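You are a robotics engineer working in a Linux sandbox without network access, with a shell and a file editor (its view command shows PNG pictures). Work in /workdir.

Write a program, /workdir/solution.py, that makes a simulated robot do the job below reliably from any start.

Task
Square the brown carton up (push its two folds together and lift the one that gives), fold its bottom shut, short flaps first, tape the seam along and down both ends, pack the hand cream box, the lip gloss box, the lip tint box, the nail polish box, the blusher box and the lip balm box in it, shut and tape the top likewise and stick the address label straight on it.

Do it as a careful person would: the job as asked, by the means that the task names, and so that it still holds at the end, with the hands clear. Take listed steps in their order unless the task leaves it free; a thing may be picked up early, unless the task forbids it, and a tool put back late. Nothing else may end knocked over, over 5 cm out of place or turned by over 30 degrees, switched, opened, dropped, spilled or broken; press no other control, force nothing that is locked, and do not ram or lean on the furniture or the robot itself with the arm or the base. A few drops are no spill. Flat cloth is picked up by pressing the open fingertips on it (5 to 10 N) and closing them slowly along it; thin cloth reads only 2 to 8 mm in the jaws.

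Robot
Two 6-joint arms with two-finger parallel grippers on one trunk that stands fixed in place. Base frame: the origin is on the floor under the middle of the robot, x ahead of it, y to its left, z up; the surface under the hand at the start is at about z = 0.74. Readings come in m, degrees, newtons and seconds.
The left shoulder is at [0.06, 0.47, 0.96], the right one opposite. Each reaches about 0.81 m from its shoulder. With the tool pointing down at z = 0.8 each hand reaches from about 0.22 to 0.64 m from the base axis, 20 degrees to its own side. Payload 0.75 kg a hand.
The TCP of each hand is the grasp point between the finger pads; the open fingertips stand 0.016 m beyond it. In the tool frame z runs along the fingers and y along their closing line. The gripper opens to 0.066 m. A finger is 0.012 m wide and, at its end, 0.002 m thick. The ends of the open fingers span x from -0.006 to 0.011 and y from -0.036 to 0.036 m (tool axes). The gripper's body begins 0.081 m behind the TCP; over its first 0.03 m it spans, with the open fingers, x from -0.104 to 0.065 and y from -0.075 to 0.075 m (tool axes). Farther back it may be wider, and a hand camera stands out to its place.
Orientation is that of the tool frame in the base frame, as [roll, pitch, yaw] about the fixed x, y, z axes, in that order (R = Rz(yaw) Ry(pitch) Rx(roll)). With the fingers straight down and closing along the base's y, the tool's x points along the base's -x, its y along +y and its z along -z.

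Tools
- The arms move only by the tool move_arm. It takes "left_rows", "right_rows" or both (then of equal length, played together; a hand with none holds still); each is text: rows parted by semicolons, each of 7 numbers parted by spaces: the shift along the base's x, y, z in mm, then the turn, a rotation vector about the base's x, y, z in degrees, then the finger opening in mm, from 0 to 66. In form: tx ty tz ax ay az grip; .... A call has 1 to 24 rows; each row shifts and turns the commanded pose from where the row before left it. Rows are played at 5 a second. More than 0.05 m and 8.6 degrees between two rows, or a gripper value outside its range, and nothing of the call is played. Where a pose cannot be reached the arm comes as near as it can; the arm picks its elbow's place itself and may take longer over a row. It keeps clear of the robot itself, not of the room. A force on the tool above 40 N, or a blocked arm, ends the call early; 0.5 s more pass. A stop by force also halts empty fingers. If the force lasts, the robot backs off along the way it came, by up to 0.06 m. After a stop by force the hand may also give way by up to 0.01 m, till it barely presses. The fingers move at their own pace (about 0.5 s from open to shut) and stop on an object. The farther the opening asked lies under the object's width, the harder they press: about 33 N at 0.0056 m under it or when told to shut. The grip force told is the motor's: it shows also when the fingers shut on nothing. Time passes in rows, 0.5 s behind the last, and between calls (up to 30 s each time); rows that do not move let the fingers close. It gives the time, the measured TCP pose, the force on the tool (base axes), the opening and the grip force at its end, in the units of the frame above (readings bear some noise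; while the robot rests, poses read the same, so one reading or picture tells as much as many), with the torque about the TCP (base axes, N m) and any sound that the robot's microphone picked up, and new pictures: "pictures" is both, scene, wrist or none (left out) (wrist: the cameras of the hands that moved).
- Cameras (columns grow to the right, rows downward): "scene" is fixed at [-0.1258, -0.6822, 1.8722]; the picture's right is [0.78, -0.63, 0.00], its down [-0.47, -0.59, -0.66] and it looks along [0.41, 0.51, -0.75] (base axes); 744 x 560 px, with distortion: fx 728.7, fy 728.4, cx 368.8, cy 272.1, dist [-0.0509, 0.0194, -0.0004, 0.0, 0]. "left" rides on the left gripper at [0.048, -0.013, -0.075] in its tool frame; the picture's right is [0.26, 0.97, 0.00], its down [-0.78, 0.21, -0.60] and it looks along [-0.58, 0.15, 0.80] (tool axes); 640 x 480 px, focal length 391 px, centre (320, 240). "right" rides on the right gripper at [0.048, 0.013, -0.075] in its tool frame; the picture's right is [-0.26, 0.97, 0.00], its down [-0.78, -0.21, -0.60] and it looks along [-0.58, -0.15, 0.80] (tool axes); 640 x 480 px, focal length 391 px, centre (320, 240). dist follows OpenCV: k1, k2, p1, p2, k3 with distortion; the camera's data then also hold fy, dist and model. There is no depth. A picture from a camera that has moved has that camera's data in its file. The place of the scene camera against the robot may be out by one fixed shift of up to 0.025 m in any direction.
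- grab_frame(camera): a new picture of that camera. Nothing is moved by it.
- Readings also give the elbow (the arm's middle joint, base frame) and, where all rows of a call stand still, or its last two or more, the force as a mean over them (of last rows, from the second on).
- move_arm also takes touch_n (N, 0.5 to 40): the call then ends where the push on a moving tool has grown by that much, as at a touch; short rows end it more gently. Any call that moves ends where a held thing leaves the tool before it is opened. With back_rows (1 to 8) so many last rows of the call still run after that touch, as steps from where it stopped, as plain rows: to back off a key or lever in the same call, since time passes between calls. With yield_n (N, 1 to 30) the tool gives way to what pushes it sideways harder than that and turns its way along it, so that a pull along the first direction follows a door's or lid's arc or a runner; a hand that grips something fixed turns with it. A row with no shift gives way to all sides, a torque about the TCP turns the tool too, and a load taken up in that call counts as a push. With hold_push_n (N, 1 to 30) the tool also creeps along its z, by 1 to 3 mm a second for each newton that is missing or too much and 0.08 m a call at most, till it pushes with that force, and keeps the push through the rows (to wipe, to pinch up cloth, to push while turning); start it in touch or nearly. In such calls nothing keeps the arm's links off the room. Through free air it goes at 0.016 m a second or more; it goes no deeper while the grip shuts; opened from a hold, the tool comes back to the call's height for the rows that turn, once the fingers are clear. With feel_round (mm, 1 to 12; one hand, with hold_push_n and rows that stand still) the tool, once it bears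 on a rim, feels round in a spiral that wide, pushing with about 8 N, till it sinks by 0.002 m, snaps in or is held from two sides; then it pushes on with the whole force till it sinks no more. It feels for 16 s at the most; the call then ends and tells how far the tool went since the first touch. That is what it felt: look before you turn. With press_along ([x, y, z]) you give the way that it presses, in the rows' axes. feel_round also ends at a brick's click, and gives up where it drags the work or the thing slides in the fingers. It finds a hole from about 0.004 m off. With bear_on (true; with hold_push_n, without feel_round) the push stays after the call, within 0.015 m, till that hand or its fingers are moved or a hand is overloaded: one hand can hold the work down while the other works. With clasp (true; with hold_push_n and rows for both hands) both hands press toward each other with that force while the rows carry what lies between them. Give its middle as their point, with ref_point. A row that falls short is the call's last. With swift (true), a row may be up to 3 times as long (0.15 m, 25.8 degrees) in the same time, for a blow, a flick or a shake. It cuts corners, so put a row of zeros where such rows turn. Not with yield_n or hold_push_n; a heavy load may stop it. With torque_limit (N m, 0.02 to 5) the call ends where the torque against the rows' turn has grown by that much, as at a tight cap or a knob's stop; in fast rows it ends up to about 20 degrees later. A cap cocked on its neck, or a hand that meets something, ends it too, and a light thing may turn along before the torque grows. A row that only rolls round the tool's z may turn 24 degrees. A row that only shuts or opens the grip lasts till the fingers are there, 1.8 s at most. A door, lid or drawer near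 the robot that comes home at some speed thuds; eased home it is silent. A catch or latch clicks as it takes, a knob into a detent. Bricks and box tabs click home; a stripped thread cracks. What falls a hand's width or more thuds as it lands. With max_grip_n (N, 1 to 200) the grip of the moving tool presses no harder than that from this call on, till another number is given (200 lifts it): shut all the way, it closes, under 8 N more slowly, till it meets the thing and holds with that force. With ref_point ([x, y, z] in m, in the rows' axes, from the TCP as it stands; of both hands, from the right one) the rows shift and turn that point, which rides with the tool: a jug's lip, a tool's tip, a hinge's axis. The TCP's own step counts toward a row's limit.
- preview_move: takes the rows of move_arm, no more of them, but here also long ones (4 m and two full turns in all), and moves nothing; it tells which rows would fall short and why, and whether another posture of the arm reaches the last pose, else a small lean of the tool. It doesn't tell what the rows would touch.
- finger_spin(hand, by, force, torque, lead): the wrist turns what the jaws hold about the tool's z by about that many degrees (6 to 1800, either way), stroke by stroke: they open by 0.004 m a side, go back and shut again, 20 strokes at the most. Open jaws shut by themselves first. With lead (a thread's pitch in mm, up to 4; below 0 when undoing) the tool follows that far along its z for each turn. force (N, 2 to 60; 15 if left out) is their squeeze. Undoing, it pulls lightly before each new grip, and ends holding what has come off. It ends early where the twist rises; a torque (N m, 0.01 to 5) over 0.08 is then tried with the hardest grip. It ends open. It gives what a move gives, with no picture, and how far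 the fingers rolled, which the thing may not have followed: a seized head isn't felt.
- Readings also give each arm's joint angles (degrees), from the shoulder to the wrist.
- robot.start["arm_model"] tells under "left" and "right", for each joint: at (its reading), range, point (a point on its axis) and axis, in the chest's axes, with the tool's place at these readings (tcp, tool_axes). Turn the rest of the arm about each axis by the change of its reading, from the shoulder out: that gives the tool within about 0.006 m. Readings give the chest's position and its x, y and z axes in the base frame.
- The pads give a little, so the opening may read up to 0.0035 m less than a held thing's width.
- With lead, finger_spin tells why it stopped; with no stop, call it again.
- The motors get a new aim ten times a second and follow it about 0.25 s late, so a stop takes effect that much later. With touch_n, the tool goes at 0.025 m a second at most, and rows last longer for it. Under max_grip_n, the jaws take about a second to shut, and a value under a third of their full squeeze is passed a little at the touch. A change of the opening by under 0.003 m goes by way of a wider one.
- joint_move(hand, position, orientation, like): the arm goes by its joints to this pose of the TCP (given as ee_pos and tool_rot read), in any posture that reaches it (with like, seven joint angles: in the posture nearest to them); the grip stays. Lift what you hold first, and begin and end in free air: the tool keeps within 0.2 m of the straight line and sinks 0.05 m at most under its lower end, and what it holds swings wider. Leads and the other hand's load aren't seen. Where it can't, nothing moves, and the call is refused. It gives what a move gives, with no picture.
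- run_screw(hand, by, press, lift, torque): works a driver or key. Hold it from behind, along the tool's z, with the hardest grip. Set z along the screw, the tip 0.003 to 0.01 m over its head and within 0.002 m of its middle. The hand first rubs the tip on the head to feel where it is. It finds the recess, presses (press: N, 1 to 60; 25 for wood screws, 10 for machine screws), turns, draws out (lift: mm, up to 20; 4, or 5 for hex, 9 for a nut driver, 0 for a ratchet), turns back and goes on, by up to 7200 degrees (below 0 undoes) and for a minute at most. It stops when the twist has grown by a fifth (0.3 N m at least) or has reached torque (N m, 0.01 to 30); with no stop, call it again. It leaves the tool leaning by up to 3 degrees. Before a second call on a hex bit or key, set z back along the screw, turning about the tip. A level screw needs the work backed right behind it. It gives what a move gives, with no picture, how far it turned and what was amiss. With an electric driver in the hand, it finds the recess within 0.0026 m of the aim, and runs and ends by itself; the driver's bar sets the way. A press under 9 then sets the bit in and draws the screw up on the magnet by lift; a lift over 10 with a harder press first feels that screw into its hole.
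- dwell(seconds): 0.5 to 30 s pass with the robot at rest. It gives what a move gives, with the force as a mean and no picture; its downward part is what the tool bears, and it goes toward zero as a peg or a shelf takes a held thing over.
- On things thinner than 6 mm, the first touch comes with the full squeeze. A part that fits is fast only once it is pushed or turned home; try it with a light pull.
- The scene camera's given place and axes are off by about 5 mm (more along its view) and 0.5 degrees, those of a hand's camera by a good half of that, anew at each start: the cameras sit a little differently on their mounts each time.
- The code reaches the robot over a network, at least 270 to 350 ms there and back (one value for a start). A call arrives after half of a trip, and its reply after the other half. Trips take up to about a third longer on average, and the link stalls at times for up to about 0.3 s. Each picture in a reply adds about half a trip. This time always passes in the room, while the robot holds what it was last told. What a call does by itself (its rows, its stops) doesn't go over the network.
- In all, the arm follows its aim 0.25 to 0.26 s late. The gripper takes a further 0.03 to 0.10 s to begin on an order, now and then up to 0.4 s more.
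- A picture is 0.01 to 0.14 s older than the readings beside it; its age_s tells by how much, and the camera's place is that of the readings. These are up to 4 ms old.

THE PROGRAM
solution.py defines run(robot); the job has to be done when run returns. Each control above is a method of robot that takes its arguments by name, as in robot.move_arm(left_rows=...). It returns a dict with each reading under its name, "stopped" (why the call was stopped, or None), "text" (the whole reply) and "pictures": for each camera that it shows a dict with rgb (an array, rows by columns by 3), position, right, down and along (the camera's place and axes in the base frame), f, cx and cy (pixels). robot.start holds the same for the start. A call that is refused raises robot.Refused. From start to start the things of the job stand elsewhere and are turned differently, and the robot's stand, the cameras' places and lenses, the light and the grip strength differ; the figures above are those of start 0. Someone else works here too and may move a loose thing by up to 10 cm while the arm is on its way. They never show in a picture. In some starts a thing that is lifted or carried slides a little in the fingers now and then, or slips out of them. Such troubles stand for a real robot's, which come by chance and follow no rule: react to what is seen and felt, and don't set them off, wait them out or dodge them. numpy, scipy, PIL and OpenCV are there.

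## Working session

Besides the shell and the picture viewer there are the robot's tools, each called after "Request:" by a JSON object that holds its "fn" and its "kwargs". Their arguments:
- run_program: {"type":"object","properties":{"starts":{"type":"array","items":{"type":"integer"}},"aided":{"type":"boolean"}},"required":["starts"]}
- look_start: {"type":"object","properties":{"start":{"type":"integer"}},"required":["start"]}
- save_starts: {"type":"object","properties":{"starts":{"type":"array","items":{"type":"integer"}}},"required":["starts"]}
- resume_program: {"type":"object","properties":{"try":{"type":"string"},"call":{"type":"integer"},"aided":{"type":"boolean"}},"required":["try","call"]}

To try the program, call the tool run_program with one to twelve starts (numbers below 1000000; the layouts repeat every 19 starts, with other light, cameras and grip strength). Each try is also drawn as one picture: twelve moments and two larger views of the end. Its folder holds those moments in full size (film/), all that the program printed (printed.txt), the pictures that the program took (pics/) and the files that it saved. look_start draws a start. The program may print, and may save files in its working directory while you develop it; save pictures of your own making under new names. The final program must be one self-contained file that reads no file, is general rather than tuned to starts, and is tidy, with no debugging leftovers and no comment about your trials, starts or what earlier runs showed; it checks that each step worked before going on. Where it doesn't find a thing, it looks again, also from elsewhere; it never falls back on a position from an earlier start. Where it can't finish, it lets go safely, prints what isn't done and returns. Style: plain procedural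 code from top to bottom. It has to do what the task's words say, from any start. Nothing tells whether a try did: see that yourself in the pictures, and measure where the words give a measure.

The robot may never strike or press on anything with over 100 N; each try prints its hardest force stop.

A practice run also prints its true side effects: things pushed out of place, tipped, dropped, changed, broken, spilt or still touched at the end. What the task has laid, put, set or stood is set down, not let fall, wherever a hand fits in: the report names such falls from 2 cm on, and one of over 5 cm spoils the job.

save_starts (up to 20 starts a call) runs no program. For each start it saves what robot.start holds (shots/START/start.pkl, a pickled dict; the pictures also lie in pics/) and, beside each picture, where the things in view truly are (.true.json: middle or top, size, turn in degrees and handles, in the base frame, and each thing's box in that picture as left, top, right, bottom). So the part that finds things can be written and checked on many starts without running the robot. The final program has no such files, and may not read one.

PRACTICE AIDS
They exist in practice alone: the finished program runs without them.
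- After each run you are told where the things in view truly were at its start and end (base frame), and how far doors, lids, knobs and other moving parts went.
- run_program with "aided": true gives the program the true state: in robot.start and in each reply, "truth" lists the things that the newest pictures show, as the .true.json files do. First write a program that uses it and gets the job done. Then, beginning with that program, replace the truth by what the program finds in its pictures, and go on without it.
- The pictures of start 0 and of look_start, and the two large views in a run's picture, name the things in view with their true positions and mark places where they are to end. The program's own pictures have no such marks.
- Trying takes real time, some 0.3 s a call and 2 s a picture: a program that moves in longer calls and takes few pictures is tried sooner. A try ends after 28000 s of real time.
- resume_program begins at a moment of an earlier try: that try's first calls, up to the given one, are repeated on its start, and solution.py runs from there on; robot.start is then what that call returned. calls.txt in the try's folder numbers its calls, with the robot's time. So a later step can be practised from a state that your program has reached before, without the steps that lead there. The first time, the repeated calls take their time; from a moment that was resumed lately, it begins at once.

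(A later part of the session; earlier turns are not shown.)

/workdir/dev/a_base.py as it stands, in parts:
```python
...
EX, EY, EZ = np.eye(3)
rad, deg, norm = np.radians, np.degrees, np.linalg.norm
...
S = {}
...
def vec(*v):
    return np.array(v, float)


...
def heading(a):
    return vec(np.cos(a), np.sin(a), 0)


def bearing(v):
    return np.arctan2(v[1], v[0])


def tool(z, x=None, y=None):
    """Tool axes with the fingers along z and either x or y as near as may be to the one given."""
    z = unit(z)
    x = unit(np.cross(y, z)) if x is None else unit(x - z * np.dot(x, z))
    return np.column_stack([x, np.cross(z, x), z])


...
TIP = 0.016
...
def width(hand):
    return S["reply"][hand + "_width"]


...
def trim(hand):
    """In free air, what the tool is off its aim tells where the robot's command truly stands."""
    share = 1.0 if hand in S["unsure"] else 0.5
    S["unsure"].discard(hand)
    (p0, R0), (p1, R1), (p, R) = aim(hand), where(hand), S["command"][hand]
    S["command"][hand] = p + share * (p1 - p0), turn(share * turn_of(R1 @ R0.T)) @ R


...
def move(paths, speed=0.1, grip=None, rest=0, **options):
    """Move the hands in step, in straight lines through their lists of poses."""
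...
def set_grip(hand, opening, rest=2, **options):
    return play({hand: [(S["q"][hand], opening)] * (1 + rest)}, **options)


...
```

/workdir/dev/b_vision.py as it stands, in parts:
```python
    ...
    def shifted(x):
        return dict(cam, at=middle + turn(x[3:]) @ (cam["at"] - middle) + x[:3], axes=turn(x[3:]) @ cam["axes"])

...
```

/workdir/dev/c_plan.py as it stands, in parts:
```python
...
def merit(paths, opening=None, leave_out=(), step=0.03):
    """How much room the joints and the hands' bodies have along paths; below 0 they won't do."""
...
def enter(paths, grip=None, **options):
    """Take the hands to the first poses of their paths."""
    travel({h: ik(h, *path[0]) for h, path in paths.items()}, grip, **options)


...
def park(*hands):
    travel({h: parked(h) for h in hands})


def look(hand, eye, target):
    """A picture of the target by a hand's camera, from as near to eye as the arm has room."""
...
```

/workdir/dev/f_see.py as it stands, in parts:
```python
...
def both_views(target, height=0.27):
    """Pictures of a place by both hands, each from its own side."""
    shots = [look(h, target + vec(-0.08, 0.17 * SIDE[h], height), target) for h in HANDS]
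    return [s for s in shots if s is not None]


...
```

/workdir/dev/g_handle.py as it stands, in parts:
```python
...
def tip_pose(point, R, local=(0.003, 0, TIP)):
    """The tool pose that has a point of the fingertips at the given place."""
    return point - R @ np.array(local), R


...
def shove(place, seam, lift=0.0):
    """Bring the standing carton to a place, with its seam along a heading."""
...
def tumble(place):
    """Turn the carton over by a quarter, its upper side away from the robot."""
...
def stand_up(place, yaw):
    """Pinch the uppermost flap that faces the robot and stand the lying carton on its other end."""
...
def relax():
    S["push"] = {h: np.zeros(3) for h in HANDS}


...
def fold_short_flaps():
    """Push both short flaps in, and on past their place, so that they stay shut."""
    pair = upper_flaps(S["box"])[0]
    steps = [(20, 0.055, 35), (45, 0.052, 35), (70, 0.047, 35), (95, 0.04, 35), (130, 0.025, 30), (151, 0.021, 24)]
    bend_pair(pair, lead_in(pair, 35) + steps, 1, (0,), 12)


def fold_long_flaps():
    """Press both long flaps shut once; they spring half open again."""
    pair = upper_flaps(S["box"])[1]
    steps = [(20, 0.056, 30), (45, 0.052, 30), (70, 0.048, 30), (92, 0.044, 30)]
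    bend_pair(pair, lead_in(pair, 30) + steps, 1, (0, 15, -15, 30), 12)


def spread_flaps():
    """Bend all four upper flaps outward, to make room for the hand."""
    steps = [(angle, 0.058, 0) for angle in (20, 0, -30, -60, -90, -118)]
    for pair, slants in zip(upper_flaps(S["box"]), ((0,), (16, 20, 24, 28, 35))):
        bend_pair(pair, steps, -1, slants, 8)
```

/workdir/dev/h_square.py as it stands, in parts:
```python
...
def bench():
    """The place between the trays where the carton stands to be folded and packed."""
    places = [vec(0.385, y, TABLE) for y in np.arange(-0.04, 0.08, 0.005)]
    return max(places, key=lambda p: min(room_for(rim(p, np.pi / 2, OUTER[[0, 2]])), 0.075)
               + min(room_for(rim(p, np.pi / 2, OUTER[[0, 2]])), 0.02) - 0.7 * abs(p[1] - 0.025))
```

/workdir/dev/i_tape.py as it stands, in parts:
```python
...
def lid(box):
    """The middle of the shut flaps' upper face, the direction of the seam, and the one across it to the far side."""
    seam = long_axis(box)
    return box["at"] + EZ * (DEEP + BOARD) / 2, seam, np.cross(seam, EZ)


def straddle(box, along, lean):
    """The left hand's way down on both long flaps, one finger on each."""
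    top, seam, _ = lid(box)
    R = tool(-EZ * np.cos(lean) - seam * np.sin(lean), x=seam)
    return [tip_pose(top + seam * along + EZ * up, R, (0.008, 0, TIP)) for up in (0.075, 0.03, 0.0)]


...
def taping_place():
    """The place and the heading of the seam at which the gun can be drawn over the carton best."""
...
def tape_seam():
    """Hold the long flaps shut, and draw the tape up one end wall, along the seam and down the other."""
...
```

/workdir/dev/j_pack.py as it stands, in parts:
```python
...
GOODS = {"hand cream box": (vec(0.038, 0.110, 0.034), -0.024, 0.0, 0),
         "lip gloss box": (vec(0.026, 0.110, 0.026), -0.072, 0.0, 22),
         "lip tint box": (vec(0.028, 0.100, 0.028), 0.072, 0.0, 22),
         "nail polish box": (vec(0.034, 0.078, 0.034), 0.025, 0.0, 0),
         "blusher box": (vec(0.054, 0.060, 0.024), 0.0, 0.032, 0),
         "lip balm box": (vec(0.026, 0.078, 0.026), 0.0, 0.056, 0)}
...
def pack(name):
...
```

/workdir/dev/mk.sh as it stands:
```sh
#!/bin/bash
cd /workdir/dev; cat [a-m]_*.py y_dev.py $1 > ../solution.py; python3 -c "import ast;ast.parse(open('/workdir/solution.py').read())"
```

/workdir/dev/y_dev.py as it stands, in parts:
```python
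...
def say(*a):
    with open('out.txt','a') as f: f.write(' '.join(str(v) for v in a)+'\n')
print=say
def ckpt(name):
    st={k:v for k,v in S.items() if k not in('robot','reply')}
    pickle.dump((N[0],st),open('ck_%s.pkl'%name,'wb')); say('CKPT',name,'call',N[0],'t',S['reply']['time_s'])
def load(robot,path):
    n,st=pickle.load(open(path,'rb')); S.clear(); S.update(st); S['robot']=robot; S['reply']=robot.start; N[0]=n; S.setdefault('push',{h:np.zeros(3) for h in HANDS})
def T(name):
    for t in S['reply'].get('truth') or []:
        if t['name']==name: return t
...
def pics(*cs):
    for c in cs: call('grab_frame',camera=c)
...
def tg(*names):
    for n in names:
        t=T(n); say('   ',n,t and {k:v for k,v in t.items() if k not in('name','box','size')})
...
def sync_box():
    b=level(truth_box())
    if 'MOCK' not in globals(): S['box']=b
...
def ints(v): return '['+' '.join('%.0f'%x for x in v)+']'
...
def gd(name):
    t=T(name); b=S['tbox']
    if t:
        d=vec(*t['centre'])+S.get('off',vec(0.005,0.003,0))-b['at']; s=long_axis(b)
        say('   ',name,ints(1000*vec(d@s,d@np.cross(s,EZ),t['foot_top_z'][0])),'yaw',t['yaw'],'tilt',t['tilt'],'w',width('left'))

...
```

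```bash
cd /workdir/dev; cat y_dev.py mock.py; cat x27.py x28.py x29.py x30.py
```

```text
# ================= dev harness
import pickle, json, os, time, glob, traceback
np.set_printoptions(precision=4, suppress=True, linewidth=220)
LOG=[]; N=[0]
_call=call
def call(name, **a):
    r=_call(name, **a); N[0]+=1
    for t in r.get('truth') or []: S.setdefault('seen',{})[t['name']]=t
    LOG.append(dict(n=N[0],name=name,args=a,r={k:v for k,v in r.items() if k!='pictures'},pics={c:{k:v for k,v in p.items() if k!='rgb'} for c,p in (r.get('pictures') or {}).items()},
        q=dict(S['q']),command=dict(S['command']),drag=dict(S['drag']),offset=dict(S['offset']),mount=dict(S['mount']),S=pickle.dumps({k:v for k,v in S.items() if k not in('robot','reply')})))
    for c,p in (r.get('pictures') or {}).items(): cv2.imwrite('p%03d_%s.png'%(N[0],c),np.ascontiguousarray(p['rgb'][...,::-1]))
    odd=[l for l in r['text'].split('\n') if not l.startswith(('left_','right_','time_s','chest','taken','stops so far','left joints','right joints','pictures')) and l.strip()]
    if odd: say('[%d]'%N[0],' | '.join(odd)[:260])
    return r
OUT=[]
def say(*a):
    with open('out.txt','a') as f: f.write(' '.join(str(v) for v in a)+'\n')
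print=say
def ckpt(name):
    st={k:v for k,v in S.items() if k not in('robot','reply')}
    pickle.dump((N[0],st),open('ck_%s.pkl'%name,'wb')); say('CKPT',name,'call',N[0],'t',S['reply']['time_s'])
def load(robot,path):
    n,st=pickle.load(open(path,'rb')); S.clear(); S.update(st); S['robot']=robot; S['reply']=robot.start; N[0]=n; S.setdefault('push',{h:np.zeros(3) for h in HANDS})
def T(name):
    for t in S['reply'].get('truth') or []:
        if t['name']==name: return t
SEEN={}
def tr(tag=''):
    o=[]
    for t in S['reply'].get('truth') or []:
        n=t['name']
        if n=='brown carton': o.insert(0,'carton %s yaw %s tilt %s'%(t['centre'],t['yaw'],t['tilt']))
        elif 'now' in t: o.append(''.join(w[0] if w not in('back','bottom') else w[:2] for w in n.split()[2:])+'=%.0f'%t['now'])
    say('   T',tag,'#%d'%N[0],' '.join(o[:1]+sorted(o[1:])))
def sh(h,tag=''):
    p,R=where(h); a=aim(h)
    say(tag,'#%d'%N[0],h[0],'t',S['reply']['time_s'],'p',p.round(3),'err',((p-a[0])*1000).round(1),deg(turn_of(R@a[1].T)).round(1),'F',S['reply'][h+'_ft_force'],S['reply'][h+'_torque'],'w',width(h))
def wall():
    for n in('right','left'):
        w=T('brown carton %s wall'%n)
        if w: return w['now']
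    w=T('brown carton back wall'); return 180-w['now'] if w else None
def pics(*cs):
    for c in cs: call('grab_frame',camera=c)
def watchdog():
    import threading
    def watch():
        n,t=N[0],time.process_time()
        while True:
            time.sleep(2)
            if N[0]!=n: n,t=N[0],time.process_time()
            if time.process_time()-t>150 or N[0]>2500: say('WATCHDOG'); pickle.dump(LOG,open('log.pkl','wb')); os._exit(3)
    threading.Thread(target=watch,daemon=True).start()
def run(robot):
    watchdog()
    try:
        if robot.start['time_s']==0: begin(robot)
        else:
            d=glob.glob('/workdir/runs/%s*'%RESUME[0])[0]
            if isinstance(RESUME[1],str): load(robot,d+'/ck_%s.pkl'%RESUME[1])
            else:
                e=[e for e in pickle.load(open(d+'/log.pkl','rb')) if e['n']==RESUME[1]][0]
                S.clear(); S.update(pickle.loads(e['S'])); S['robot']=robot; S['reply']={**e['r'],**robot.start}; N[0]=e['n']
                if e['r']['stopped']: take_stop(HANDS)
        S.setdefault('heard',''); S.setdefault('unsure',set(HANDS)); S.setdefault('things',{}); S.setdefault('held',{h:np.zeros((0,4)) for h in HANDS})
        main()
    except Exception: say(traceback.format_exc())
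    finally:
        try: ckpt('end')
        finally: pickle.dump(LOG,open('log.pkl','wb'))
def tg(*names):
    for n in names:
        t=T(n); say('   ',n,t and {k:v for k,v in t.items() if k not in('name','box','size')})
def extra():
    known=('hand cream','lip ','nail','blusher','address','brown carton','label feeder','white','red tape gun')
    for t in S['reply'].get('truth') or []:
        if not t['name'].startswith(known): say('   X',{k:v for k,v in t.items() if k!='box'})
def gs(tag=''):
    t=T('red tape gun'); h='right'; p,R=where(h); a=aim(h); c=T('brown carton')
    say(tag,'#%d'%N[0],'err',((p-a[0])*1000).round(1),deg(turn_of(R@a[1].T)).round(1),'F',S['reply'][h+'_ft_force'],'w',width(h),'gun',t and (t['centre'],t['yaw'],t['tilt']),'cart',c and (c['centre'],c['yaw'],c['tilt'])); extra()
NAMES=['front','right','back','left']
def truth_box(tag=''):
    off=S.get('off',vec(0.005,0.003,0))
    """carton state from the truth of the newest pictures"""
    old=S.get('tbox') or dict(shear=np.pi/2,flaps=np.zeros(8))
    fl=old['flaps'].copy(); w=wall(); shear=rad(w) if w else old['shear']
    items=[(0,T('brown carton'))]+[(k,T('brown carton %s wall'%NAMES[k])) for k in (1,2,3)]
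    for e,end in enumerate(('bottom','top')):
        for k in range(4):
            t=T('brown carton %s %s flap'%(NAMES[k],end)); items.append((4+4*e+k,t))
            if t: fl[4*e+k]=rad(t['now'])
    b=dict(at=np.zeros(3),R=np.eye(3),shear=shear,flaps=fl); C,A,H=box_boards(b)
    P=[];Q=[]
    for k,t in items:
        if t:
            P.append(C[k]); Q.append(t['centre'])
            if k>=4: P.append(C[k]-A[k,1]*FLAP/2); Q.append(t['pivot'])
    if len(P)<3: say('   #%d'%N[0],tag,'no box'); return old
    P=np.array(P);Q=np.array(Q); R=Rotation.align_vectors(Q-Q.mean(0),P-P.mean(0))[0].as_matrix()
    b['R']=R; b['at']=Q.mean(0)-R@P.mean(0)+off; S['tbox']=b
    say('   #%d'%N[0],tag,'box',ints(b['at']*1000),'X%.0f/%.0f'%(deg(bearing(R[:,0])),deg(np.arcsin(R[2,0]))),'Yz%.0f'%deg(np.arcsin(np.clip(R[2,1],-1,1))),'sh%.0f'%deg(shear),ints(deg(fl)))
    return b
def level(b):
    """snap the pose to rest on the table"""
    R=b['R']; k=np.abs(R[2]).argmax(); v=R[:,k]*np.sign(R[2,k]); a=np.cross(v,EZ)
    return dict(b,R=turn(a)@R)

def truth_things():
    for t in json.load(open('/workdir/dev/things11.json')):
        S['things'][t['name']]=block(vec(*t['centre'])+(0.005,0.003,0),rad(t['yaw']),np.array(t['size'])/2)
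def why(paths,leave_out=('carton',),opening=None):
    boxes=surroundings(leave_out)
    for h,path in paths.items():
        for pose in path:
            q=solve(h,*pose)
            say('  why',h,pose[0].round(3),'z',pose[1][:,2].round(2),None if q is None else (deg(q).round().astype(int),'gap %.3f'%gap_to_boxes(balls_of(h,q,fingers=False),boxes)))
_best_of=best_of
def best_of(candidates,enough=0.02,**o):
    candidates=list(candidates)
    try: return _best_of(candidates,enough,**o)
    except Unfinished:
        for c in candidates[:int(os.environ.get('WHY',2))]: say('cand'); why(c,o.get('leave_out',()))
        raise
_way_to=way_to
def way_to(hand,goal,beside,opening,**o):
    t=time.process_time(); w=_way_to(hand,goal,beside,opening,**o)
    if w is None or time.process_time()-t>1:
        g=lambda q:'%s box %.3f arm %.3f'%(deg(q).round().astype(int),gap_to_boxes(balls_of(hand,q,opening),surroundings()),gap_between(balls_of(hand,q,opening),beside))
        say('  way',hand,'NONE' if w is None else len(w),'%.1fs'%(time.process_time()-t),g(S['q'][hand]),'->',g(goal))
    return w
def truth_hold(apply=False):
    t=T('red tape gun')
    if not t or 'handles' not in t: say('   no gun truth'); return
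    p,R=where('right'); off=S.get('off',vec(0.005,0.003,0)); c=vec(*t['centre'])+off; d=vec(*t['centre'])-t['handles'][0]
    Rg=Rotation.align_vectors([d/0.095,R[:,1]*np.sign(gun_hold(0)[1][1,1])],[vec(0.0935,0.0173,0)/0.095,EY],weights=[1,0.05])[0].as_matrix()
    hold=Rg.T@(p-c),Rg.T@R; z=hold[1][:,2]
    say('   hold gamma %.0f'%deg(np.arctan2(z[0],-z[2])),'tip',((hold[0]+hold[1]@vec(0.003,0,TIP-0.003))*1000).round(),'twist %.0f'%deg(hold[1][0,1]),'roller',(c+Rg@ROLLER).round(3),'tilt',t['tilt'])
    if apply and 'MOCK' not in globals(): hold_gun(hold)
def sync_box():
    b=level(truth_box())
    if 'MOCK' not in globals(): S['box']=b
def gg(tag=''):
    h='right'; p,R=where(h); a=aim(h); top,seam,far=lid(S['box']); t=T('brown carton inside')
    e=(p-a[0])*1000
    say(tag,'#%d'%N[0],'err s/f/z',np.round([e@seam,e@far,e[2]],1),deg(turn_of(R@a[1].T)).round(1),'F',np.round([np.dot(S['reply'][h+'_ft_force'],v) for v in(seam,far,EZ)],1),'w',width(h)); extra()

def ints(v): return '['+' '.join('%.0f'%x for x in v)+']'
def st(): truth_box(tag=' '.join(h[0]+ints((where(h)[0]-aim(h)[0])*1000) for h in HANDS))
def gd(name):
    t=T(name); b=S['tbox']
    if t:
        d=vec(*t['centre'])+S.get('off',vec(0.005,0.003,0))-b['at']; s=long_axis(b)
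        say('   ',name,ints(1000*vec(d@s,d@np.cross(s,EZ),t['foot_top_z'][0])),'yaw',t['yaw'],'tilt',t['tilt'],'w',width('left'))

def start_no(): return S['start']%19
def truth_layout():
    A=json.load(open('/workdir/dev/all_things.json'))
    lab=S['seen']['address label']['centre'] if 'address label' in S.get('seen',{}) else T('address label')['centre']
    k=min(A,key=lambda k:norm(vec(*A[k]['address label']['centre'])-lab)); A=A[k]; S['start']=int(k)
    c=S.get('seen',{}).get('brown carton')
    S['off']=vec(*(S['flat'][:2]-c['centre'][:2]),0) if c and 'MOCK' not in globals() else np.zeros(3)
    say('layout',k,'off',ints(S['off']*1000),'yaw err',c and deg(wrap(S['flat'][2]-rad(c['yaw']))))
    pos=lambda n:vec(*A[n]['centre'])+S['off']
    S['goods']={n:(pos(n),rad(A[n]['yaw']+90)) for n in GOODS}
    for n in GOODS: S['things'][n]=block(pos(n),rad(A[n]['yaw']),GOODS[n][0]/2)
    S['things']['goods tray']=block(np.mean([pos(n) for n in GOODS],0)*(1,1,0)+0.746*EZ,rad(A['hand cream box']['yaw']),(0.115,0.15,0.007))
    R=rot_z(rad(A['address label']['yaw'])); l=pos('address label')*(1,1,0); a=rad(A['address label']['yaw'])
    S['things']['tool tray']=block(l+R@vec(-0.07,0.0445,0.746),a,(0.14,0.18,0.007))
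    S['things']['feeder']=block(l+R@vec(0,0.009,0.783),a,(0.06,0.075,0.038))
    S['gun']=l+R@vec(-0.14,0.036,0.774),rot_z(a+np.pi/2); S['things']['gun']=gun_blocks(*S['gun']); S['label']=pos('address label'),a+np.pi/2
"""kinematic mock: python3 mock.py <start> [ckpt.pkl]  runs ../solution.py in /tmp/mock"""
import sys,os,pickle,json,numpy as np,runpy,shutil
from scipy.spatial.transform import Rotation as Rot
os.makedirs('/tmp/mock',exist_ok=True); os.chdir('/tmp/mock')
if os.path.exists('out.txt'): os.remove('out.txt')
G={}; exec(compile(open('/workdir/solution.py').read(),'/workdir/solution.py','exec'),G)
import glob
RES=G.get('RESUME') if len(sys.argv)<2 else None
if RES:
    d=glob.glob('/workdir/runs/%s*'%RES[0])[0]; sys.argv.append(str(int(d.split('start')[-1])%19))
st=pickle.load(open(f'/workdir/shots/{sys.argv[1]}/start.pkl','rb'))
class Refused(Exception): pass
class Mock:
    Refused=Refused
    def __init__(s):
        s.start=st; s.cmd={h:G['read_pose'](h,st) for h in G['HANDS']}; s.q={h:G['read_joints'](h,st) for h in G['HANDS']}; s.t=0; s.w={h:0.066 for h in s.q}
        s.truth=json.load(open(f'/workdir/shots/{sys.argv[1]}/pics/000_scene.true.json'))['things']; s.trace=[]
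    def rep(s,pics=()):
        r={'stopped':None,'text':'','time_s':round(s.t,1),'truth':s.truth,'pictures':{c:st['pictures'][c] for c in pics}}
        for h in s.q:
            q=s.q[h]+G['sag'](h,s.q[h])-G['FRICTION']*G['S']['drag'][h]; p,R=G['fk'](h,q)
            r[h+'_ee_pos']=list(p); r[h+'_tool_rot']=list(Rot.from_matrix(R).as_euler('xyz',degrees=True)); r[h+'_joint angles']=list(np.insert(np.degrees(q*G['JOINT_SIGN'][h]),2,0))
            r[h+'_width']=s.w[h]; r[h+'_ft_force']=[0,0,0]; r[h+'_torque']=[0,0,0]; r[h+'_grip_force']=0
        return r
    def move_arm(s,pictures=None,**a):
        hs=[h for h in s.q if h+'_rows' in a]; rows={h:[np.array(x.split(),float) for x in a[h+'_rows'].split(';')] for h in hs}
        assert len({len(v) for v in rows.values()})==1 and len(rows[hs[0]])<=24
        for k in range(len(rows[hs[0]])):
            for h in hs:
                v=rows[h][k]; assert 0<=v[6]<=66.001
                p,R=s.cmd[h]; s.cmd[h]=(p+v[:3]/1000,Rot.from_rotvec(v[3:6],degrees=True).as_matrix()@R); s.w[h]=v[6]/1000
                q=G['ik'](h,*s.cmd[h],slack=0.15)
                if q is None: G['say']('MOCK unreachable',h,s.cmd[h][0])
                else: s.q[h]=q
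            s.t+=0.2; s.trace.append((G['N'][0]+1,dict(s.q),dict(s.w)))
        s.t+=0.9
        return s.rep({None:(),'scene':('scene',),'wrist':hs,'both':hs+['scene']}[pictures])
    def joint_move(s,hand,position,orientation,like):
        s.cmd[hand]=(np.array(position),Rot.from_euler('xyz',orientation,degrees=True).as_matrix()); s.q[hand]=G['solve'](hand,*s.cmd[hand]); s.t+=2.5
        return s.rep()
    def grab_frame(s,camera): return {'text':'','stopped':None,'pictures':{camera:st['pictures'][camera]},'truth':s.truth}
    def dwell(s,seconds): s.t+=seconds; return s.rep()
m=Mock(); G['MOCK']=True
if RES:
    if isinstance(RES[1],str): ck=pickle.load(open(d+'/ck_%s.pkl'%RES[1],'rb'))[1]
    else:
        e=[e for e in pickle.load(open(d+'/log.pkl','rb')) if e['n']==RES[1]][0]; ck=pickle.loads(e['S']); m.truth=e['r'].get('truth') or m.truth
    m.w=dict(ck['grip']); m.cmd=dict(ck['command']); m.q={h:G['solve'](h,*m.cmd[h]) for h in m.q}; m.t=1
    G['S'].update(ck); m.start=m.rep()
else:
    t=[t for t in m.truth if t['name']=='brown carton']
    if t: pl=np.array([*t[0]['centre'][:2],np.radians(t[0]['yaw'])])
    else:
        t=[t for t in m.truth if t['name']=='brown carton inside'][0]; a=np.radians(t['yaw']); c=t.get('centre') or t['top']; pl=np.array([c[0]-0.042*np.sin(a),c[1]+0.042*np.cos(a),a])
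    G['calibrate']=lambda shots,place:({},pl,[])
    G['search_flat']=lambda *a:(pl,100)
G['run'](m); pickle.dump(m.trace,open('trace.pkl','wb'))
print(''.join(l for l in open('out.txt') if not l.startswith(('   T',' #'))))
RESUME=('038_start11',213)
def main():
    truth_things(); S['things'].pop('white tool tray',0); sync_box()
    tumble(vec(0.39,0.04,0)); pics('scene'); sync_box()
    stand_up(vec(0.38,0.04,0),rad(90)); pics('scene'); sync_box(); ckpt('upright')
    spread_flaps(); park('left','right'); pics('scene'); sync_box(); ckpt('spread')
    S['goods']={t['name']:(vec(*t['centre'])+(0.005,0.003,0),rad(t['yaw']+90)) for t in json.load(open('/workdir/dev/things11.json')) if t['name'] in GOODS}
    for n in GOODS: pack(n)
    look('left',S['box']['at']+vec(-0.03,0.05,0.25),S['box']['at']); sync_box(); ckpt('packed')
    fold_short_flaps(); sync_box(); ckpt('short'); shove(vec(0.37,-0.005,0),rad(150)); sync_box(); fold_long_flaps(); sync_box()
RESUME=('042_start11',250)
def main():
    S['box']['flaps'][[5,7]]=rad(-65)
    spread_flaps(); say(aim('left')[1][:,2]); park('left','right'); pics('scene'); sync_box(); ckpt('spread')
RESUME=('043_start11',265)
def main():
    sync_box(); S['box']['flaps'][4:]=rad([-73,-66,-75,-64])
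    S['goods']={t['name']:(vec(*t['centre'])+(0.005,0.003,0),rad(t['yaw']+90)) for t in json.load(open('/workdir/dev/things11.json')) if t['name'] in GOODS}
    for n in GOODS: pack(n)
    look('left',S['box']['at']+vec(-0.03,0.05,0.25),S['box']['at']); sync_box(); ckpt('packed')
    fold_short_flaps(); sync_box(); ckpt('short'); shove(vec(0.37,-0.005,0),rad(150)); sync_box(); fold_long_flaps(); sync_box()
def views():
    both_views(S['box']['at'],0.25); sync_box()
def main():
    survey()
    for h in HANDS:
        swing({h:[ik(h,*view_pose(h,vec(0.36,0.37*SIDE[h],1.09),vec(0.5,0.34*SIDE[h],0.75)))]},rest=1,pictures='wrist')
    truth_layout(); ckpt('cal')
    if 'MOCK' in globals(): globals()['see_flat']=lambda:0
    lay_flat_out(); ckpt('laid')
    ok=raise_fold(0.0073,15); say('raised',ok,ok and S['box']['at'])
    if not ok and 'MOCK' not in globals(): return
    views(); ckpt('raised')
    if deg(S['box']['shear'])<30: return
    stand_up(bench(),rad(90)); views(); ckpt('stood')
    set_creases(); views(); ckpt('square')
    fold_short_flaps(); views(); ckpt('short')
```

```bash
cd /workdir/dev; cat h_square.py; cat x24.py; python3 - <<'E'
import json
A=json.load(open('all_things.json'))
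for k in sorted(A,key=int):
    a=A[k]; l=a['address label']; g=a['hand cream box']; b=a['blusher box']
    print(k,'label',l['centre'][:2],l['yaw'],'cream',g['centre'][:2],g['yaw'],'blush',b['centre'][:2])
E
```

```text
# ---------------------------------------------------------------- squaring the carton

def room_for(points, radius=0.0):
    """How far points on the table are from the trays, the card and the robot's stand."""
    balls = np.column_stack([points[:, :2], np.full(len(points), TABLE + 0.006), np.full(len(points), radius)])
    flat = [(c * (1, 1, 0) + (TABLE + 0.006) * EZ, a, h + EZ) for c, a, h in S["things"].values()]
    return min(gap_to_boxes(balls, joined(flat)), points[:, 0].min() - 0.2)


def rim(middle, yaw, half):
    """Points round a rectangle on the table."""
    grid = [(a, b) for a in np.linspace(-1, 1, 7) for b in np.linspace(-1, 1, 7) if max(abs(a), abs(b)) == 1]
    return middle[:2] + (np.array(grid) * half) @ rot_z(yaw)[:2, :2].T


def flat_middle(place):
    return vec(*place[:2], TABLE) + 0.07 * heading(place[2])


def flat_room(middle, yaw, folds=True):
    """The room that the flat carton, and the fingers at its folds, have."""
    room = min(room_for(rim(middle, yaw, (0.17, 0.12))), 0.015)
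    if folds:
        fingers = np.vstack([rim(middle + s * heading(yaw), yaw, (0.001, 0.022)) for s in (-0.197, 0.197)])
        roll = norm((middle + 0.17 * heading(yaw) - S["gun"][0] - S["gun"][1] @ ROLL)[:2]) - 0.105
        room = min(room, room_for(fingers), roll)
    return room


def drag_flat(middle, yaw):
    """Press on the flat carton with both hands and slide it to a place."""
    start, angle = flat_middle(S["flat"]), wrap(yaw - S["flat"][2])
    count = 1 + int(abs(angle) / rad(16))
    candidates = []
    for first in rad(90) - angle / 2 + rad([0, -15, 15, -30, 30]):
        reach = 0.135 if abs(np.cos(first - S["flat"][2])) > 0.7 else 0.095
        candidates.append({})
        for h in HANDS:
            R = tool(-EZ - 0.3 * SIDE[h] * EY, x=-SIDE[h] * EY)
            way = [tip_pose(start + t * (middle - start) + SIDE[h] * reach * heading(first + t * angle) + 0.007 * EZ, R)
                   for t in np.linspace(0, 1, count + 1)]
            candidates[-1][h] = [shifted(way[0], 0.04 * EZ)] + way + [shifted(way[-1], 0.06 * EZ)]
    paths = best_of(candidates, opening=0.0, leave_out=("carton",))
    enter(paths, {h: 0.0 for h in HANDS})
    for k in range(1, count + 2):
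        S["push"] = {h: -4.5 * EZ + (k > 1) * 2.5 * unit(paths[h][k][0] - paths[h][k - 1][0]) for h in HANDS}
        move({h: [paths[h][k]] for h in HANDS}, 0.06, rest=1 if k in (1, count + 1) else 0); st()
    relax()
    move({h: paths[h][-1:] for h in HANDS}, 0.08)
    S["flat"] = vec(*(middle - 0.07 * heading(yaw))[:2], yaw)


def lay_flat_out():
    """Slide the flat carton to where it has room, with the fold that gives on the right."""
    spots = [vec(x, y, TABLE) for x in (0.39, 0.41, 0.43, 0.45) for y in np.arange(-0.15, 0.12, 0.004)]

    def worth(middle, yaw):
        return flat_room(middle, yaw) - 0.03 * norm(middle[:2] - (0.43, 0)) - 0.02 * abs(wrap(yaw + np.pi / 2))

    goal = max(((p, rad(yaw)) for p in spots for yaw in (-100, -95, -90, -85, -80)), key=lambda place: worth(*place))
    for _ in range(6):
        now = flat_middle(S["flat"]), S["flat"][2]
        say('flat',now[0],'%.0f room %.3f'%(deg(now[1]),flat_room(*now)),'goal',goal[0],'%.0f room %.3f'%(deg(goal[1]),flat_room(*goal)))
        if worth(*now) > worth(*goal) - 0.007 and norm(now[0] - goal[0]) < 0.03 and abs(wrap(now[1] - goal[1])) < rad(12):
            return
        angle = wrap(goal[1] - now[1])
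        if abs(angle) > rad(55):
            yaw = now[1] + angle / 2
            drag_flat(max(spots, key=lambda p: flat_room(p, yaw, False) - 0.03 * norm(p - goal[0])), yaw)
        else:
            drag_flat(*goal)
        see_flat()


def fold_hands(height):
    """For each hand at its fold: its axes, the fingertip's corner that pushes, and that corner's height.

    The carton only opens if it is pushed near its hinges. The right one is off the table,
    so the right hand is rolled until one finger on the table holds the other at that height."""
    X, hands = heading(S["flat"][2]), {}
    for h, tilt, slew, rolls in (("left", 15, 0, [0]), ("right", 10, 10, np.arange(-20, 0, 0.2))):
        toward = X * SIDE[h]
        upright = tool(toward * np.sin(rad(tilt)) - EZ * np.cos(rad(tilt)), x=toward)
        toe = vec(0.0095, 0.013 * (h == "right"), TIP)
        options = [rot_z(rad(slew)) @ turn(toward * rad(roll)) @ upright for roll in rolls]
        heights = [R[2] @ (toe - (-0.002, -toe[1], TIP)) for R in options]
        k = np.abs(np.array(heights) - height).argmin()
        hands[h] = options[k], toe, heights[k]
    return hands


def at_folds(hands, angle, gap=0.0, lift=0.0):
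    """Both hands' poses at the folds, when the right wall stands at an angle. They lean back as it grows.

    For the last degrees the left fold is lifted, or its wall would meet the hand's camera."""
    X, origin = heading(S["flat"][2]), vec(*S["flat"][:2], TABLE + lift)
    c, s, rise = np.cos(rad(angle)), np.sin(rad(angle)), 0.002 * max(0, angle - 62)
    places = {"left": -X * (np.sqrt(LONG ** 2 - rise ** 2) - LONG / 2 + gap + BOARD * s) + rise * EZ,
              "right": X * (LONG / 2 + SHORT * c + gap) + EZ * SHORT * (s - np.sin(rad(2)))}
    leans = {"left": rad(angle - 2) / 10 + 3.5 * rise, "right": -rad(angle - 2) / 4}
    return {h: [tip_pose(origin + places[h] + EZ * up, turn(np.cross(X, EZ) * leans[h]) @ R, toe)]
            for h, (R, toe, up) in hands.items()}


def toes(hands):
    return {h: where(h)[0] + where(h)[1] @ toe for h, (_, toe, _) in hands.items()}


def raise_fold(height, strength, first=2):
    """Push the two folds together and lift the right one until the walls stand. False if they did not."""
    X, hands = heading(S["flat"][2]), fold_hands(height)
    enter(at_folds(hands, first, 0.006, 0.05), {h: 0.022 for h in HANDS})
    move(at_folds(hands, first, 0.006, 0.015), 0.06, rest=1)
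    for h in HANDS:
        trim(h)
    S["push"] = {"left": -3 * EZ, "right": -3 * EZ * (first < 4)}
    move(at_folds(hands, first, 0.005, -0.001), 0.02, rest=1); say('floor',ints([1e4*(toes(hands)[h][2]-TABLE-hands[h][2]) for h in HANDS]))
    steps = [(7, 12), (7, strength), (13, strength - 1), (20, 11.5), (28, 10), (37, 8), (49, 6.5), (62, 5.5), (70, 5.5), (78, 6), (86, 6)]
    steps = [(first, 5), (first, min(12, 12.5 - first / 5))] + [step for step in steps if step[0] > first]
    for angle, force in steps:
        down = 2 if angle < 4 else angle / 30
        S["push"] = {"left": force * X + (down if angle > 62 else -3) * EZ, "right": -force * X - down * EZ}
        held = move(at_folds(hands, angle), 0.03, rest=angle < 15); st()
        span = toes(hands)["right"] - toes(hands)["left"]
        excess = norm(span - X * (LONG + BOARD * np.sin(rad(angle)))) - SHORT if angle <= 62 else 0.0
        say('   short',ints([excess*1000]),ints(S['reply']['left_ft_force']))
        if not (held and -0.02 < excess < 0.011) and 'MOCK' not in globals():
            if excess > 0:
                S["push"] = {"left": 5 * X - 3 * EZ, "right": -5 * X}
                move(at_folds(hands, first), 0.04); st()
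            relax()
            move(at_folds(hands, first, 0.008, 0.07), 0.06)
            return False
    call("dwell", seconds=5); st()
    for angle, force in ((74, 4), (62, 2), (54, 1)):
        S["push"] = {"left": force * X, "right": -force * X - force / 2 * EZ}
        move(at_folds(hands, angle), 0.05); st()
    left = toes(hands)["left"]
    relax()
    move(at_folds(hands, 48, 0.008, 0.003), 0.05); st()
    move(at_folds(hands, 48, 0.02, 0.05), 0.08); st()
    up = X * np.cos(rad(52)) + EZ * np.sin(rad(52))
    S["box"] = dict(at=vec(*left[:2], TABLE + BOARD) + X * (LONG / 2 + BOARD) + up * SHORT / 2,
                    R=rot_z(S["flat"][2]), shear=rad(52), flaps=np.zeros(8))
    return True


def sheared(box, shear):
    return dict(box, shear=shear)


def pinch_path(states, hand, offset, lean, flip):
    """A hand's way down on a long flap of the standing carton, along with it, and off it again."""
    flap = max(upper_flaps(states[0])[1], key=lambda k: hinge(states[0], k)[0][1] * SIDE[hand])
    side = long_axis(states[0]) * SIDE[hand]
    R = tool(-EZ * np.cos(lean) - side * np.sin(lean), x=flip * side)
    way = [tip_pose(on_flap(s, flap, 0, FLAP - 0.024, 0) + side * offset, R) for s in states]
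    return [shifted(way[0], 0.05 * EZ + 0.02 * side)] + way + [shifted(way[-1], 0.05 * EZ + 0.02 * side)]


def set_creases():
    """Pinch both long flaps of the standing carton and shear it well past square, so that it stays square."""
    box = S["box"]
    lifted = resting(box, 0.004)
    angles = [*np.linspace(deg(box["shear"]), 138, 6)[1:], 122, 106]
    states = [box] + [sheared(lifted, rad(a)) for a in angles] + [sheared(box, rad(91))]
    paths = best_of(({h: pinch_path(states, h, offset, rad(lean), flip) for h in HANDS}
                     for offset in (0.06, 0.07) for lean in (35, 42, 28) for flip in (1, -1)), leave_out=("carton",), opening=0.0)
    enter(paths, {h: 0.05 for h in HANDS})
    move({h: paths[h][1:2] for h in HANDS}, 0.05, rest=1); st()
    play({h: [(S["q"][h], 0.0)] * 3 for h in HANDS}); st()
    for k, state in enumerate(states[1:]):
        strain = np.clip((state["shear"] - (box["shear"] if k < 5 else rad(92))) / rad(44), 0, 1)
        pull = unit(paths["right"][k + 2][0] - paths["left"][k + 2][0])
        S["push"] = {h: 4.5 * strain * SIDE[h] * pull for h in HANDS}
        move({h: [paths[h][k + 2]] for h in HANDS}, 0.05); st()
        if k == 4:
            call("dwell", seconds=4); st()
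    relax()
    play({h: [(S["q"][h], 0.04)] * 3 for h in HANDS}); st()
    move({h: paths[h][-1:] for h in HANDS}, 0.06); st()
    S["box"] = sheared(box, rad(92))


def bench():
    """The place between the trays where the carton stands to be folded and packed."""
    places = [vec(0.385, y, TABLE) for y in np.arange(-0.04, 0.08, 0.005)]
    return max(places, key=lambda p: min(room_for(rim(p, np.pi / 2, OUTER[[0, 2]])), 0.075)
               + min(room_for(rim(p, np.pi / 2, OUTER[[0, 2]])), 0.02) - 0.7 * abs(p[1] - 0.025))
RESUME=('037_start11',186)
def main():
    top,seam,far=lid(S['box']); S['push']['left']=np.zeros(3)
    p,R=aim('left'); move({'left':[(p+0.06*EZ-0.04*R[:,2],R)]}); park('left')
    move({'right':[gun_pose(top+seam*0.12-far*0.03+EZ*0.05,seam,rad(15)),gun_pose(top-seam*0.05-far*0.12+EZ*0.05,seam,0.1)]},0.12)
    put_gun_back(); tg('red tape gun'); park('right'); pics('scene'); tg('red tape gun')
    look('right',top-seam*0.25+0.12*EZ-0.1*far,top-seam*0.1-0.04*EZ); park('right')
    look('left',top+seam*0.22+0.10*EZ+0.08*far,top+seam*0.1-0.04*EZ)
    sync_box(); ckpt('taped')
    shove(vec(0.39,0.04,0),rad(90),0.004); pics('scene'); sync_box()
    tumble(vec(0.40,0.04,0)); pics('scene'); sync_box()
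    tumble(vec(0.39,0.04,0)); pics('scene'); sync_box()
0 label [0.429, -0.448] -85.0 cream [0.606, 0.33] -92.0 blush [0.466, 0.334]
1 label [0.475, -0.433] -105.0 cream [0.636, 0.324] -95.0 blush [0.497, 0.336]
2 label [0.409, -0.494] -93.0 cream [0.518, 0.3] -88.0 blush [0.378, 0.296]
3 label [0.386, -0.393] -94.0 cream [0.508, 0.38] -88.0 blush [0.369, 0.375]
4 label [0.415, -0.383] -87.0 cream [0.473, 0.352] 89.0 blush [0.613, 0.348]
5 label [0.419, -0.431] -90.0 cream [0.399, 0.328] 89.0 blush [0.539, 0.325]
6 label [0.393, -0.34] -80.0 cream [0.533, 0.43] -89.0 blush [0.393, 0.427]
7 label [0.41, -0.451] -86.0 cream [0.512, 0.327] -91.0 blush [0.372, 0.328]
8 label [0.397, -0.551] -92.0 cream [0.508, 0.23] -90.0 blush [0.368, 0.23]
9 label [0.419, -0.53] -100.0 cream [0.385, 0.383] 1.0 blush [0.387, 0.243]
10 label [0.417, -0.552] -90.0 cream [0.508, 0.23] -90.0 blush [0.368, 0.23]
11 label [0.441, -0.398] -84.0 cream [0.587, 0.385] -92.0 blush [0.447, 0.388]
12 label [0.46, -0.359] -88.0 cream [0.442, 0.437] 79.0 blush [0.58, 0.41]
13 label [0.383, -0.331] -90.0 cream [0.467, 0.409] -76.0 blush [0.331, 0.376]
14 label [0.381, -0.437] -93.0 cream [0.532, 0.336] -93.0 blush [0.392, 0.344]
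15 label [0.408, -0.446] -93.0 cream [0.561, 0.342] -88.0 blush [0.422, 0.336]
16 label [0.391, -0.328] -99.0 cream [0.517, 0.441] -92.0 blush [0.377, 0.445]
17 label [0.393, -0.436] -91.0 cream [0.548, 0.346] -89.0 blush [0.408, 0.343]
18 label [0.369, -0.4] -94.0 cream [0.409, 0.385] 79.0 blush [0.547, 0.359]
```

```bash
cd /workdir/dev; cat > k_label.py <<'E'


# ---------------------------------------------------------------- the label

LABEL = vec(0.114, 0.076)
LABEL_PINCH, LABEL_ASIDE = 0.038, 0.015


def label_pinch(point, along, pitch, skew):
    """The right hand's pose with the label's near end between its fingertips; the label runs along and down."""
    ahead, up = along * np.cos(rad(pitch)) - EZ * np.sin(rad(pitch)), along * np.sin(rad(pitch)) + EZ * np.cos(rad(pitch))
    return tip_pose(point, tool(ahead * np.cos(skew) + np.cross(EZ, along) * np.sin(skew), y=up))


def label_ways(skew):
    """The right hand's way to the label and off the feeder, and the one down to the carton and off it."""
    middle, along = S["label"][0], heading(S["label"][1])
    grasp = label_pinch(middle - LABEL_PINCH * along, along, 40, skew)
    top, seam, far = lid(S["box"])
    take = [shifted(grasp, up * EZ - back * along) for back, up in ((0.04, 0.03), (0.035, 0), (0, 0), (0.02, 0.02), (0.04, 0.12))]
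    lay = [label_pinch(top - LABEL_ASIDE * far - back * seam + up * EZ, seam, 25, skew)
           for back, up in ((0.019, 0.13), (0.019, 0.06), (0.029, 0.035), (0.036, 0.012), (0.076, 0.02), (0.126, 0.052))]
    return take, lay


def take_label(skew):
    """Pinch the end of the label that juts out of the feeder and peel it off."""
    take, _ = label_ways(skew)
    enter({"right": take}, {"right": 0.03})
    move({"right": take[1:2]}, 0.05, rest=1)
    trim("right")
    move({"right": take[2:3]}, 0.04, rest=1); lt()
    set_grip("right", 0)
    move({"right": take[3:]}, 0.04); lt()
    along = heading(S["label"][1])
    hang = along * np.cos(0.9) - EZ * np.sin(0.9)
    S["held"]["right"] = np.array([[*((hang * d + np.cross(EZ, along) * w) @ take[2][1] + TIP * EZ), 0.022]
                                   for d in (0.02, 0.075) for w in (-0.02, 0.02)])


def stick_label():
    """Lay the label along the seam, far end first, and press it down from that end on."""
    box = S["box"]
    top, seam, far = lid(box)
    skew = max(rad([-40, -32, -48, -24]), key=lambda a: min(0.015, *(merit({"right": way}, leave_out=("carton",)) for way in label_ways(a))))
    say('skew',deg(skew),[merit({"right": way}, leave_out=("carton",)) for way in label_ways(skew)])
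    park("left")
    take_label(skew)
    _, lay = label_ways(skew)
    press = [shifted(pose, -LABEL_ASIDE * far) for pose in straddle(box, 0.04, rad(35))]
    enter({"right": lay})
    enter({"left": [shifted(press[0], 0.05 * seam)]}, {"left": 0.05}, pictures="wrist"); lt(); pics('right')
    move({"right": lay[1:4]}, 0.03, rest=1); lt(); pics('left')
    move({"left": press[:2]}, 0.06)
    S["push"]["left"] = -8 * EZ
    move({"left": press[2:]}, 0.04, rest=2); lt()
    set_grip("right", 0.012)
    S["held"]["right"] = np.zeros((0, 4))
    move({"right": lay[4:]}, 0.03, rest=1); lt()
    for along in (-0.028, -0.056, -0.085):
        relax()
        move({"left": [shifted(press[2], 0.015 * EZ + (along + 0.01) * seam)]}, 0.06)
        S["push"]["left"] = -8 * EZ
        move({"left": [shifted(press[2], along * seam)]}, 0.04, rest=2); lt()
    relax()
    move({"left": press[:1]}, 0.06, pictures="wrist"); lt()
E
cat >> y_dev.py <<'E'
def lt():
    t=T('address label'); top,seam,far=lid(S['box'])
    if t: d=vec(*t['centre'])+S['off']-top; say('   label #%d'%N[0],'s/f/h',ints(1000*vec(d@seam,d@far,d[2])),'yaw',t['yaw'],'seam %.0f'%deg(bearing(seam)),'tilt',t['tilt'],t['foot_top_z'],'w',width('right'))
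E
cat > x38.py <<'E'
RESUME=('053_start6','taped')
def views():
    both_views(S['box']['at'],0.25); sync_box()
def ends():
    top,seam,far=lid(S['box'])
    look('right',top-seam*0.25+0.12*EZ-0.1*far,top-seam*0.1-0.02*EZ); park('right')
    look('left',top+seam*0.22+0.10*EZ+0.08*far,top+seam*0.1-0.02*EZ); sync_box()
def main():
    place=bench(); say('bench',place)
    shove(place,rad(90),0.004); views(); ckpt('across')
    tumble(place); views(); ckpt('lying')
    stand_up(place,rad(90)); views(); ckpt('upright')
    spread_flaps(); views(); ckpt('spread')
    for n in GOODS: pack(n)
    look('left',S['box']['at']+vec(-0.03,0.05,0.25),S['box']['at']); sync_box(); ckpt('packed')
    for n in GOODS: gd(n)
    fold_short_flaps(); views(); ckpt('short2')
    shove(*taping_place()); views(); ckpt('shoved2')
    fold_long_flaps(); views(); ckpt('long2')
    S['gun']=S['gun'][0]+0*EZ,S['gun'][1]; tg('red tape gun')
    tape_seam(); ends(); ckpt('taped2')
    stick_label(); park('left','right'); views(); ckpt('label')
E
./mk.sh x38.py; cd /workdir/dev; timeout 100 python3 mock.py | grep -v '^ *#\|hold gamma\|^roll\|no gun' | tail -50
```

```text
bench [0.385 0.06  0.74 ]
CKPT across call 173 t 21.0
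cand
  why right [ 0.35  -0.081  0.89 ] z [ 0.    0.71 -0.71] (array([  41,   19,  112,   66,   36, -100]), 'gap 0.102')
  why right [ 0.35  -0.056  0.87 ] z [-0.    0.71 -0.71] (array([  43,   24,  108,   68,   34, -101]), 'gap 0.082')
  why right [ 0.35  -0.056  0.878] z [-0.    0.71 -0.71] (array([ 43,  23, 108,  67,  34, -99]), 'gap 0.089')
  why right [ 0.36  -0.056  0.919] z [-0.35  0.71 -0.61] (array([ 36,  30,  90,  59,  65, -71]), 'gap 0.122')
  why right [ 0.376 -0.056  0.911] z [-0.61  0.71 -0.35] (array([ 32,  45,  74,  68,  88, -53]), 'gap 0.067')
  why right [ 0.395 -0.056  0.861] z [-0.71  0.71  0.  ] (array([ 30,  66,  57,  81, 103, -34]), 'gap -0.019')
  why right [ 0.395 -0.056  0.847] z [-0.71  0.71  0.  ] (array([ 30,  68,  56,  81, 102, -35]), 'gap -0.019')
  why right [ 0.395 -0.076  0.867] z [-0.71  0.71  0.  ] (array([ 28,  63,  62,  80, 104, -37]), 'gap -0.017')
cand
  why right [ 0.347 -0.081  0.889] z [ 0.24  0.71 -0.66] (array([  46,   15,  121,   93,   18, -137]), 'gap 0.101')
  why right [ 0.347 -0.056  0.869] z [ 0.24  0.71 -0.66] (array([  49,   20,  117,  101,   17, -144]), 'gap 0.085')
  why right [ 0.347 -0.056  0.877] z [ 0.24  0.71 -0.66] (array([  49,   19,  117,   96,   17, -139]), 'gap 0.092')
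  why right [ 0.356 -0.056  0.92 ] z [-0.12  0.71 -0.7 ] (array([ 40,  22, 100,  57,  47, -82]), 'gap 0.127')
  why right [ 0.374 -0.056  0.913] z [-0.46  0.71 -0.54] (array([ 34,  36,  82,  61,  74, -64]), 'gap 0.101')
  why right [ 0.394 -0.056  0.864] z [-0.66  0.71 -0.24] (array([ 30,  58,  64,  71,  93, -48]), 'gap 0.006')
  why right [ 0.394 -0.056  0.85 ] z [-0.66  0.71 -0.24] (array([ 30,  60,  63,  71,  93, -49]), 'gap -0.008')
  why right [ 0.394 -0.076  0.87 ] z [-0.66  0.71 -0.24] (array([ 28,  55,  68,  70,  94, -50]), 'gap 0.012')
Traceback (most recent call last):
  File "/workdir/solution.py", line 1724, in run
    main()
    ~~~~^^
  File "/workdir/solution.py", line 1842, in main
    tumble(place); views(); ckpt('lying')
    ~~~~~~^^^^^^^
  File "/workdir/solution.py", line 1026, in tumble
    clasp(stations, 0.035 * np.cross(EZ, axis), attitudes, 0.05)
    ~~~~~^^^^^^^^^^^^^^^^^^^^^^^^^^^^^^^^^^^^^^^^^^^^^^^^^^^^^^^
  File "/workdir/solution.py", line 993, in clasp
    paths.update(best_of(({h: clasp_path(stations, h, rise, *a)} for a in attitudes), leave_out=("carton",)))
                 ~~~~~~~^^^^^^^^^^^^^^^^^^^^^^^^^^^^^^^^^^^^^^^^^^^^^^^^^^^^^^^^^^^^^^^^^^^^^^^^^^^^^^^^^^^^
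  File "/workdir/solution.py", line 1778, in best_of
    try: return _best_of(candidates,enough,**o)
                ~~~~~~~~^^^^^^^^^^^^^^^^^^^^^^^
  File "/workdir/solution.py", line 736, in best_of
    raise Unfinished("the hands have no room for their next move")
Unfinished: the hands have no room for their next move

CKPT end call 173 t 21.0
```

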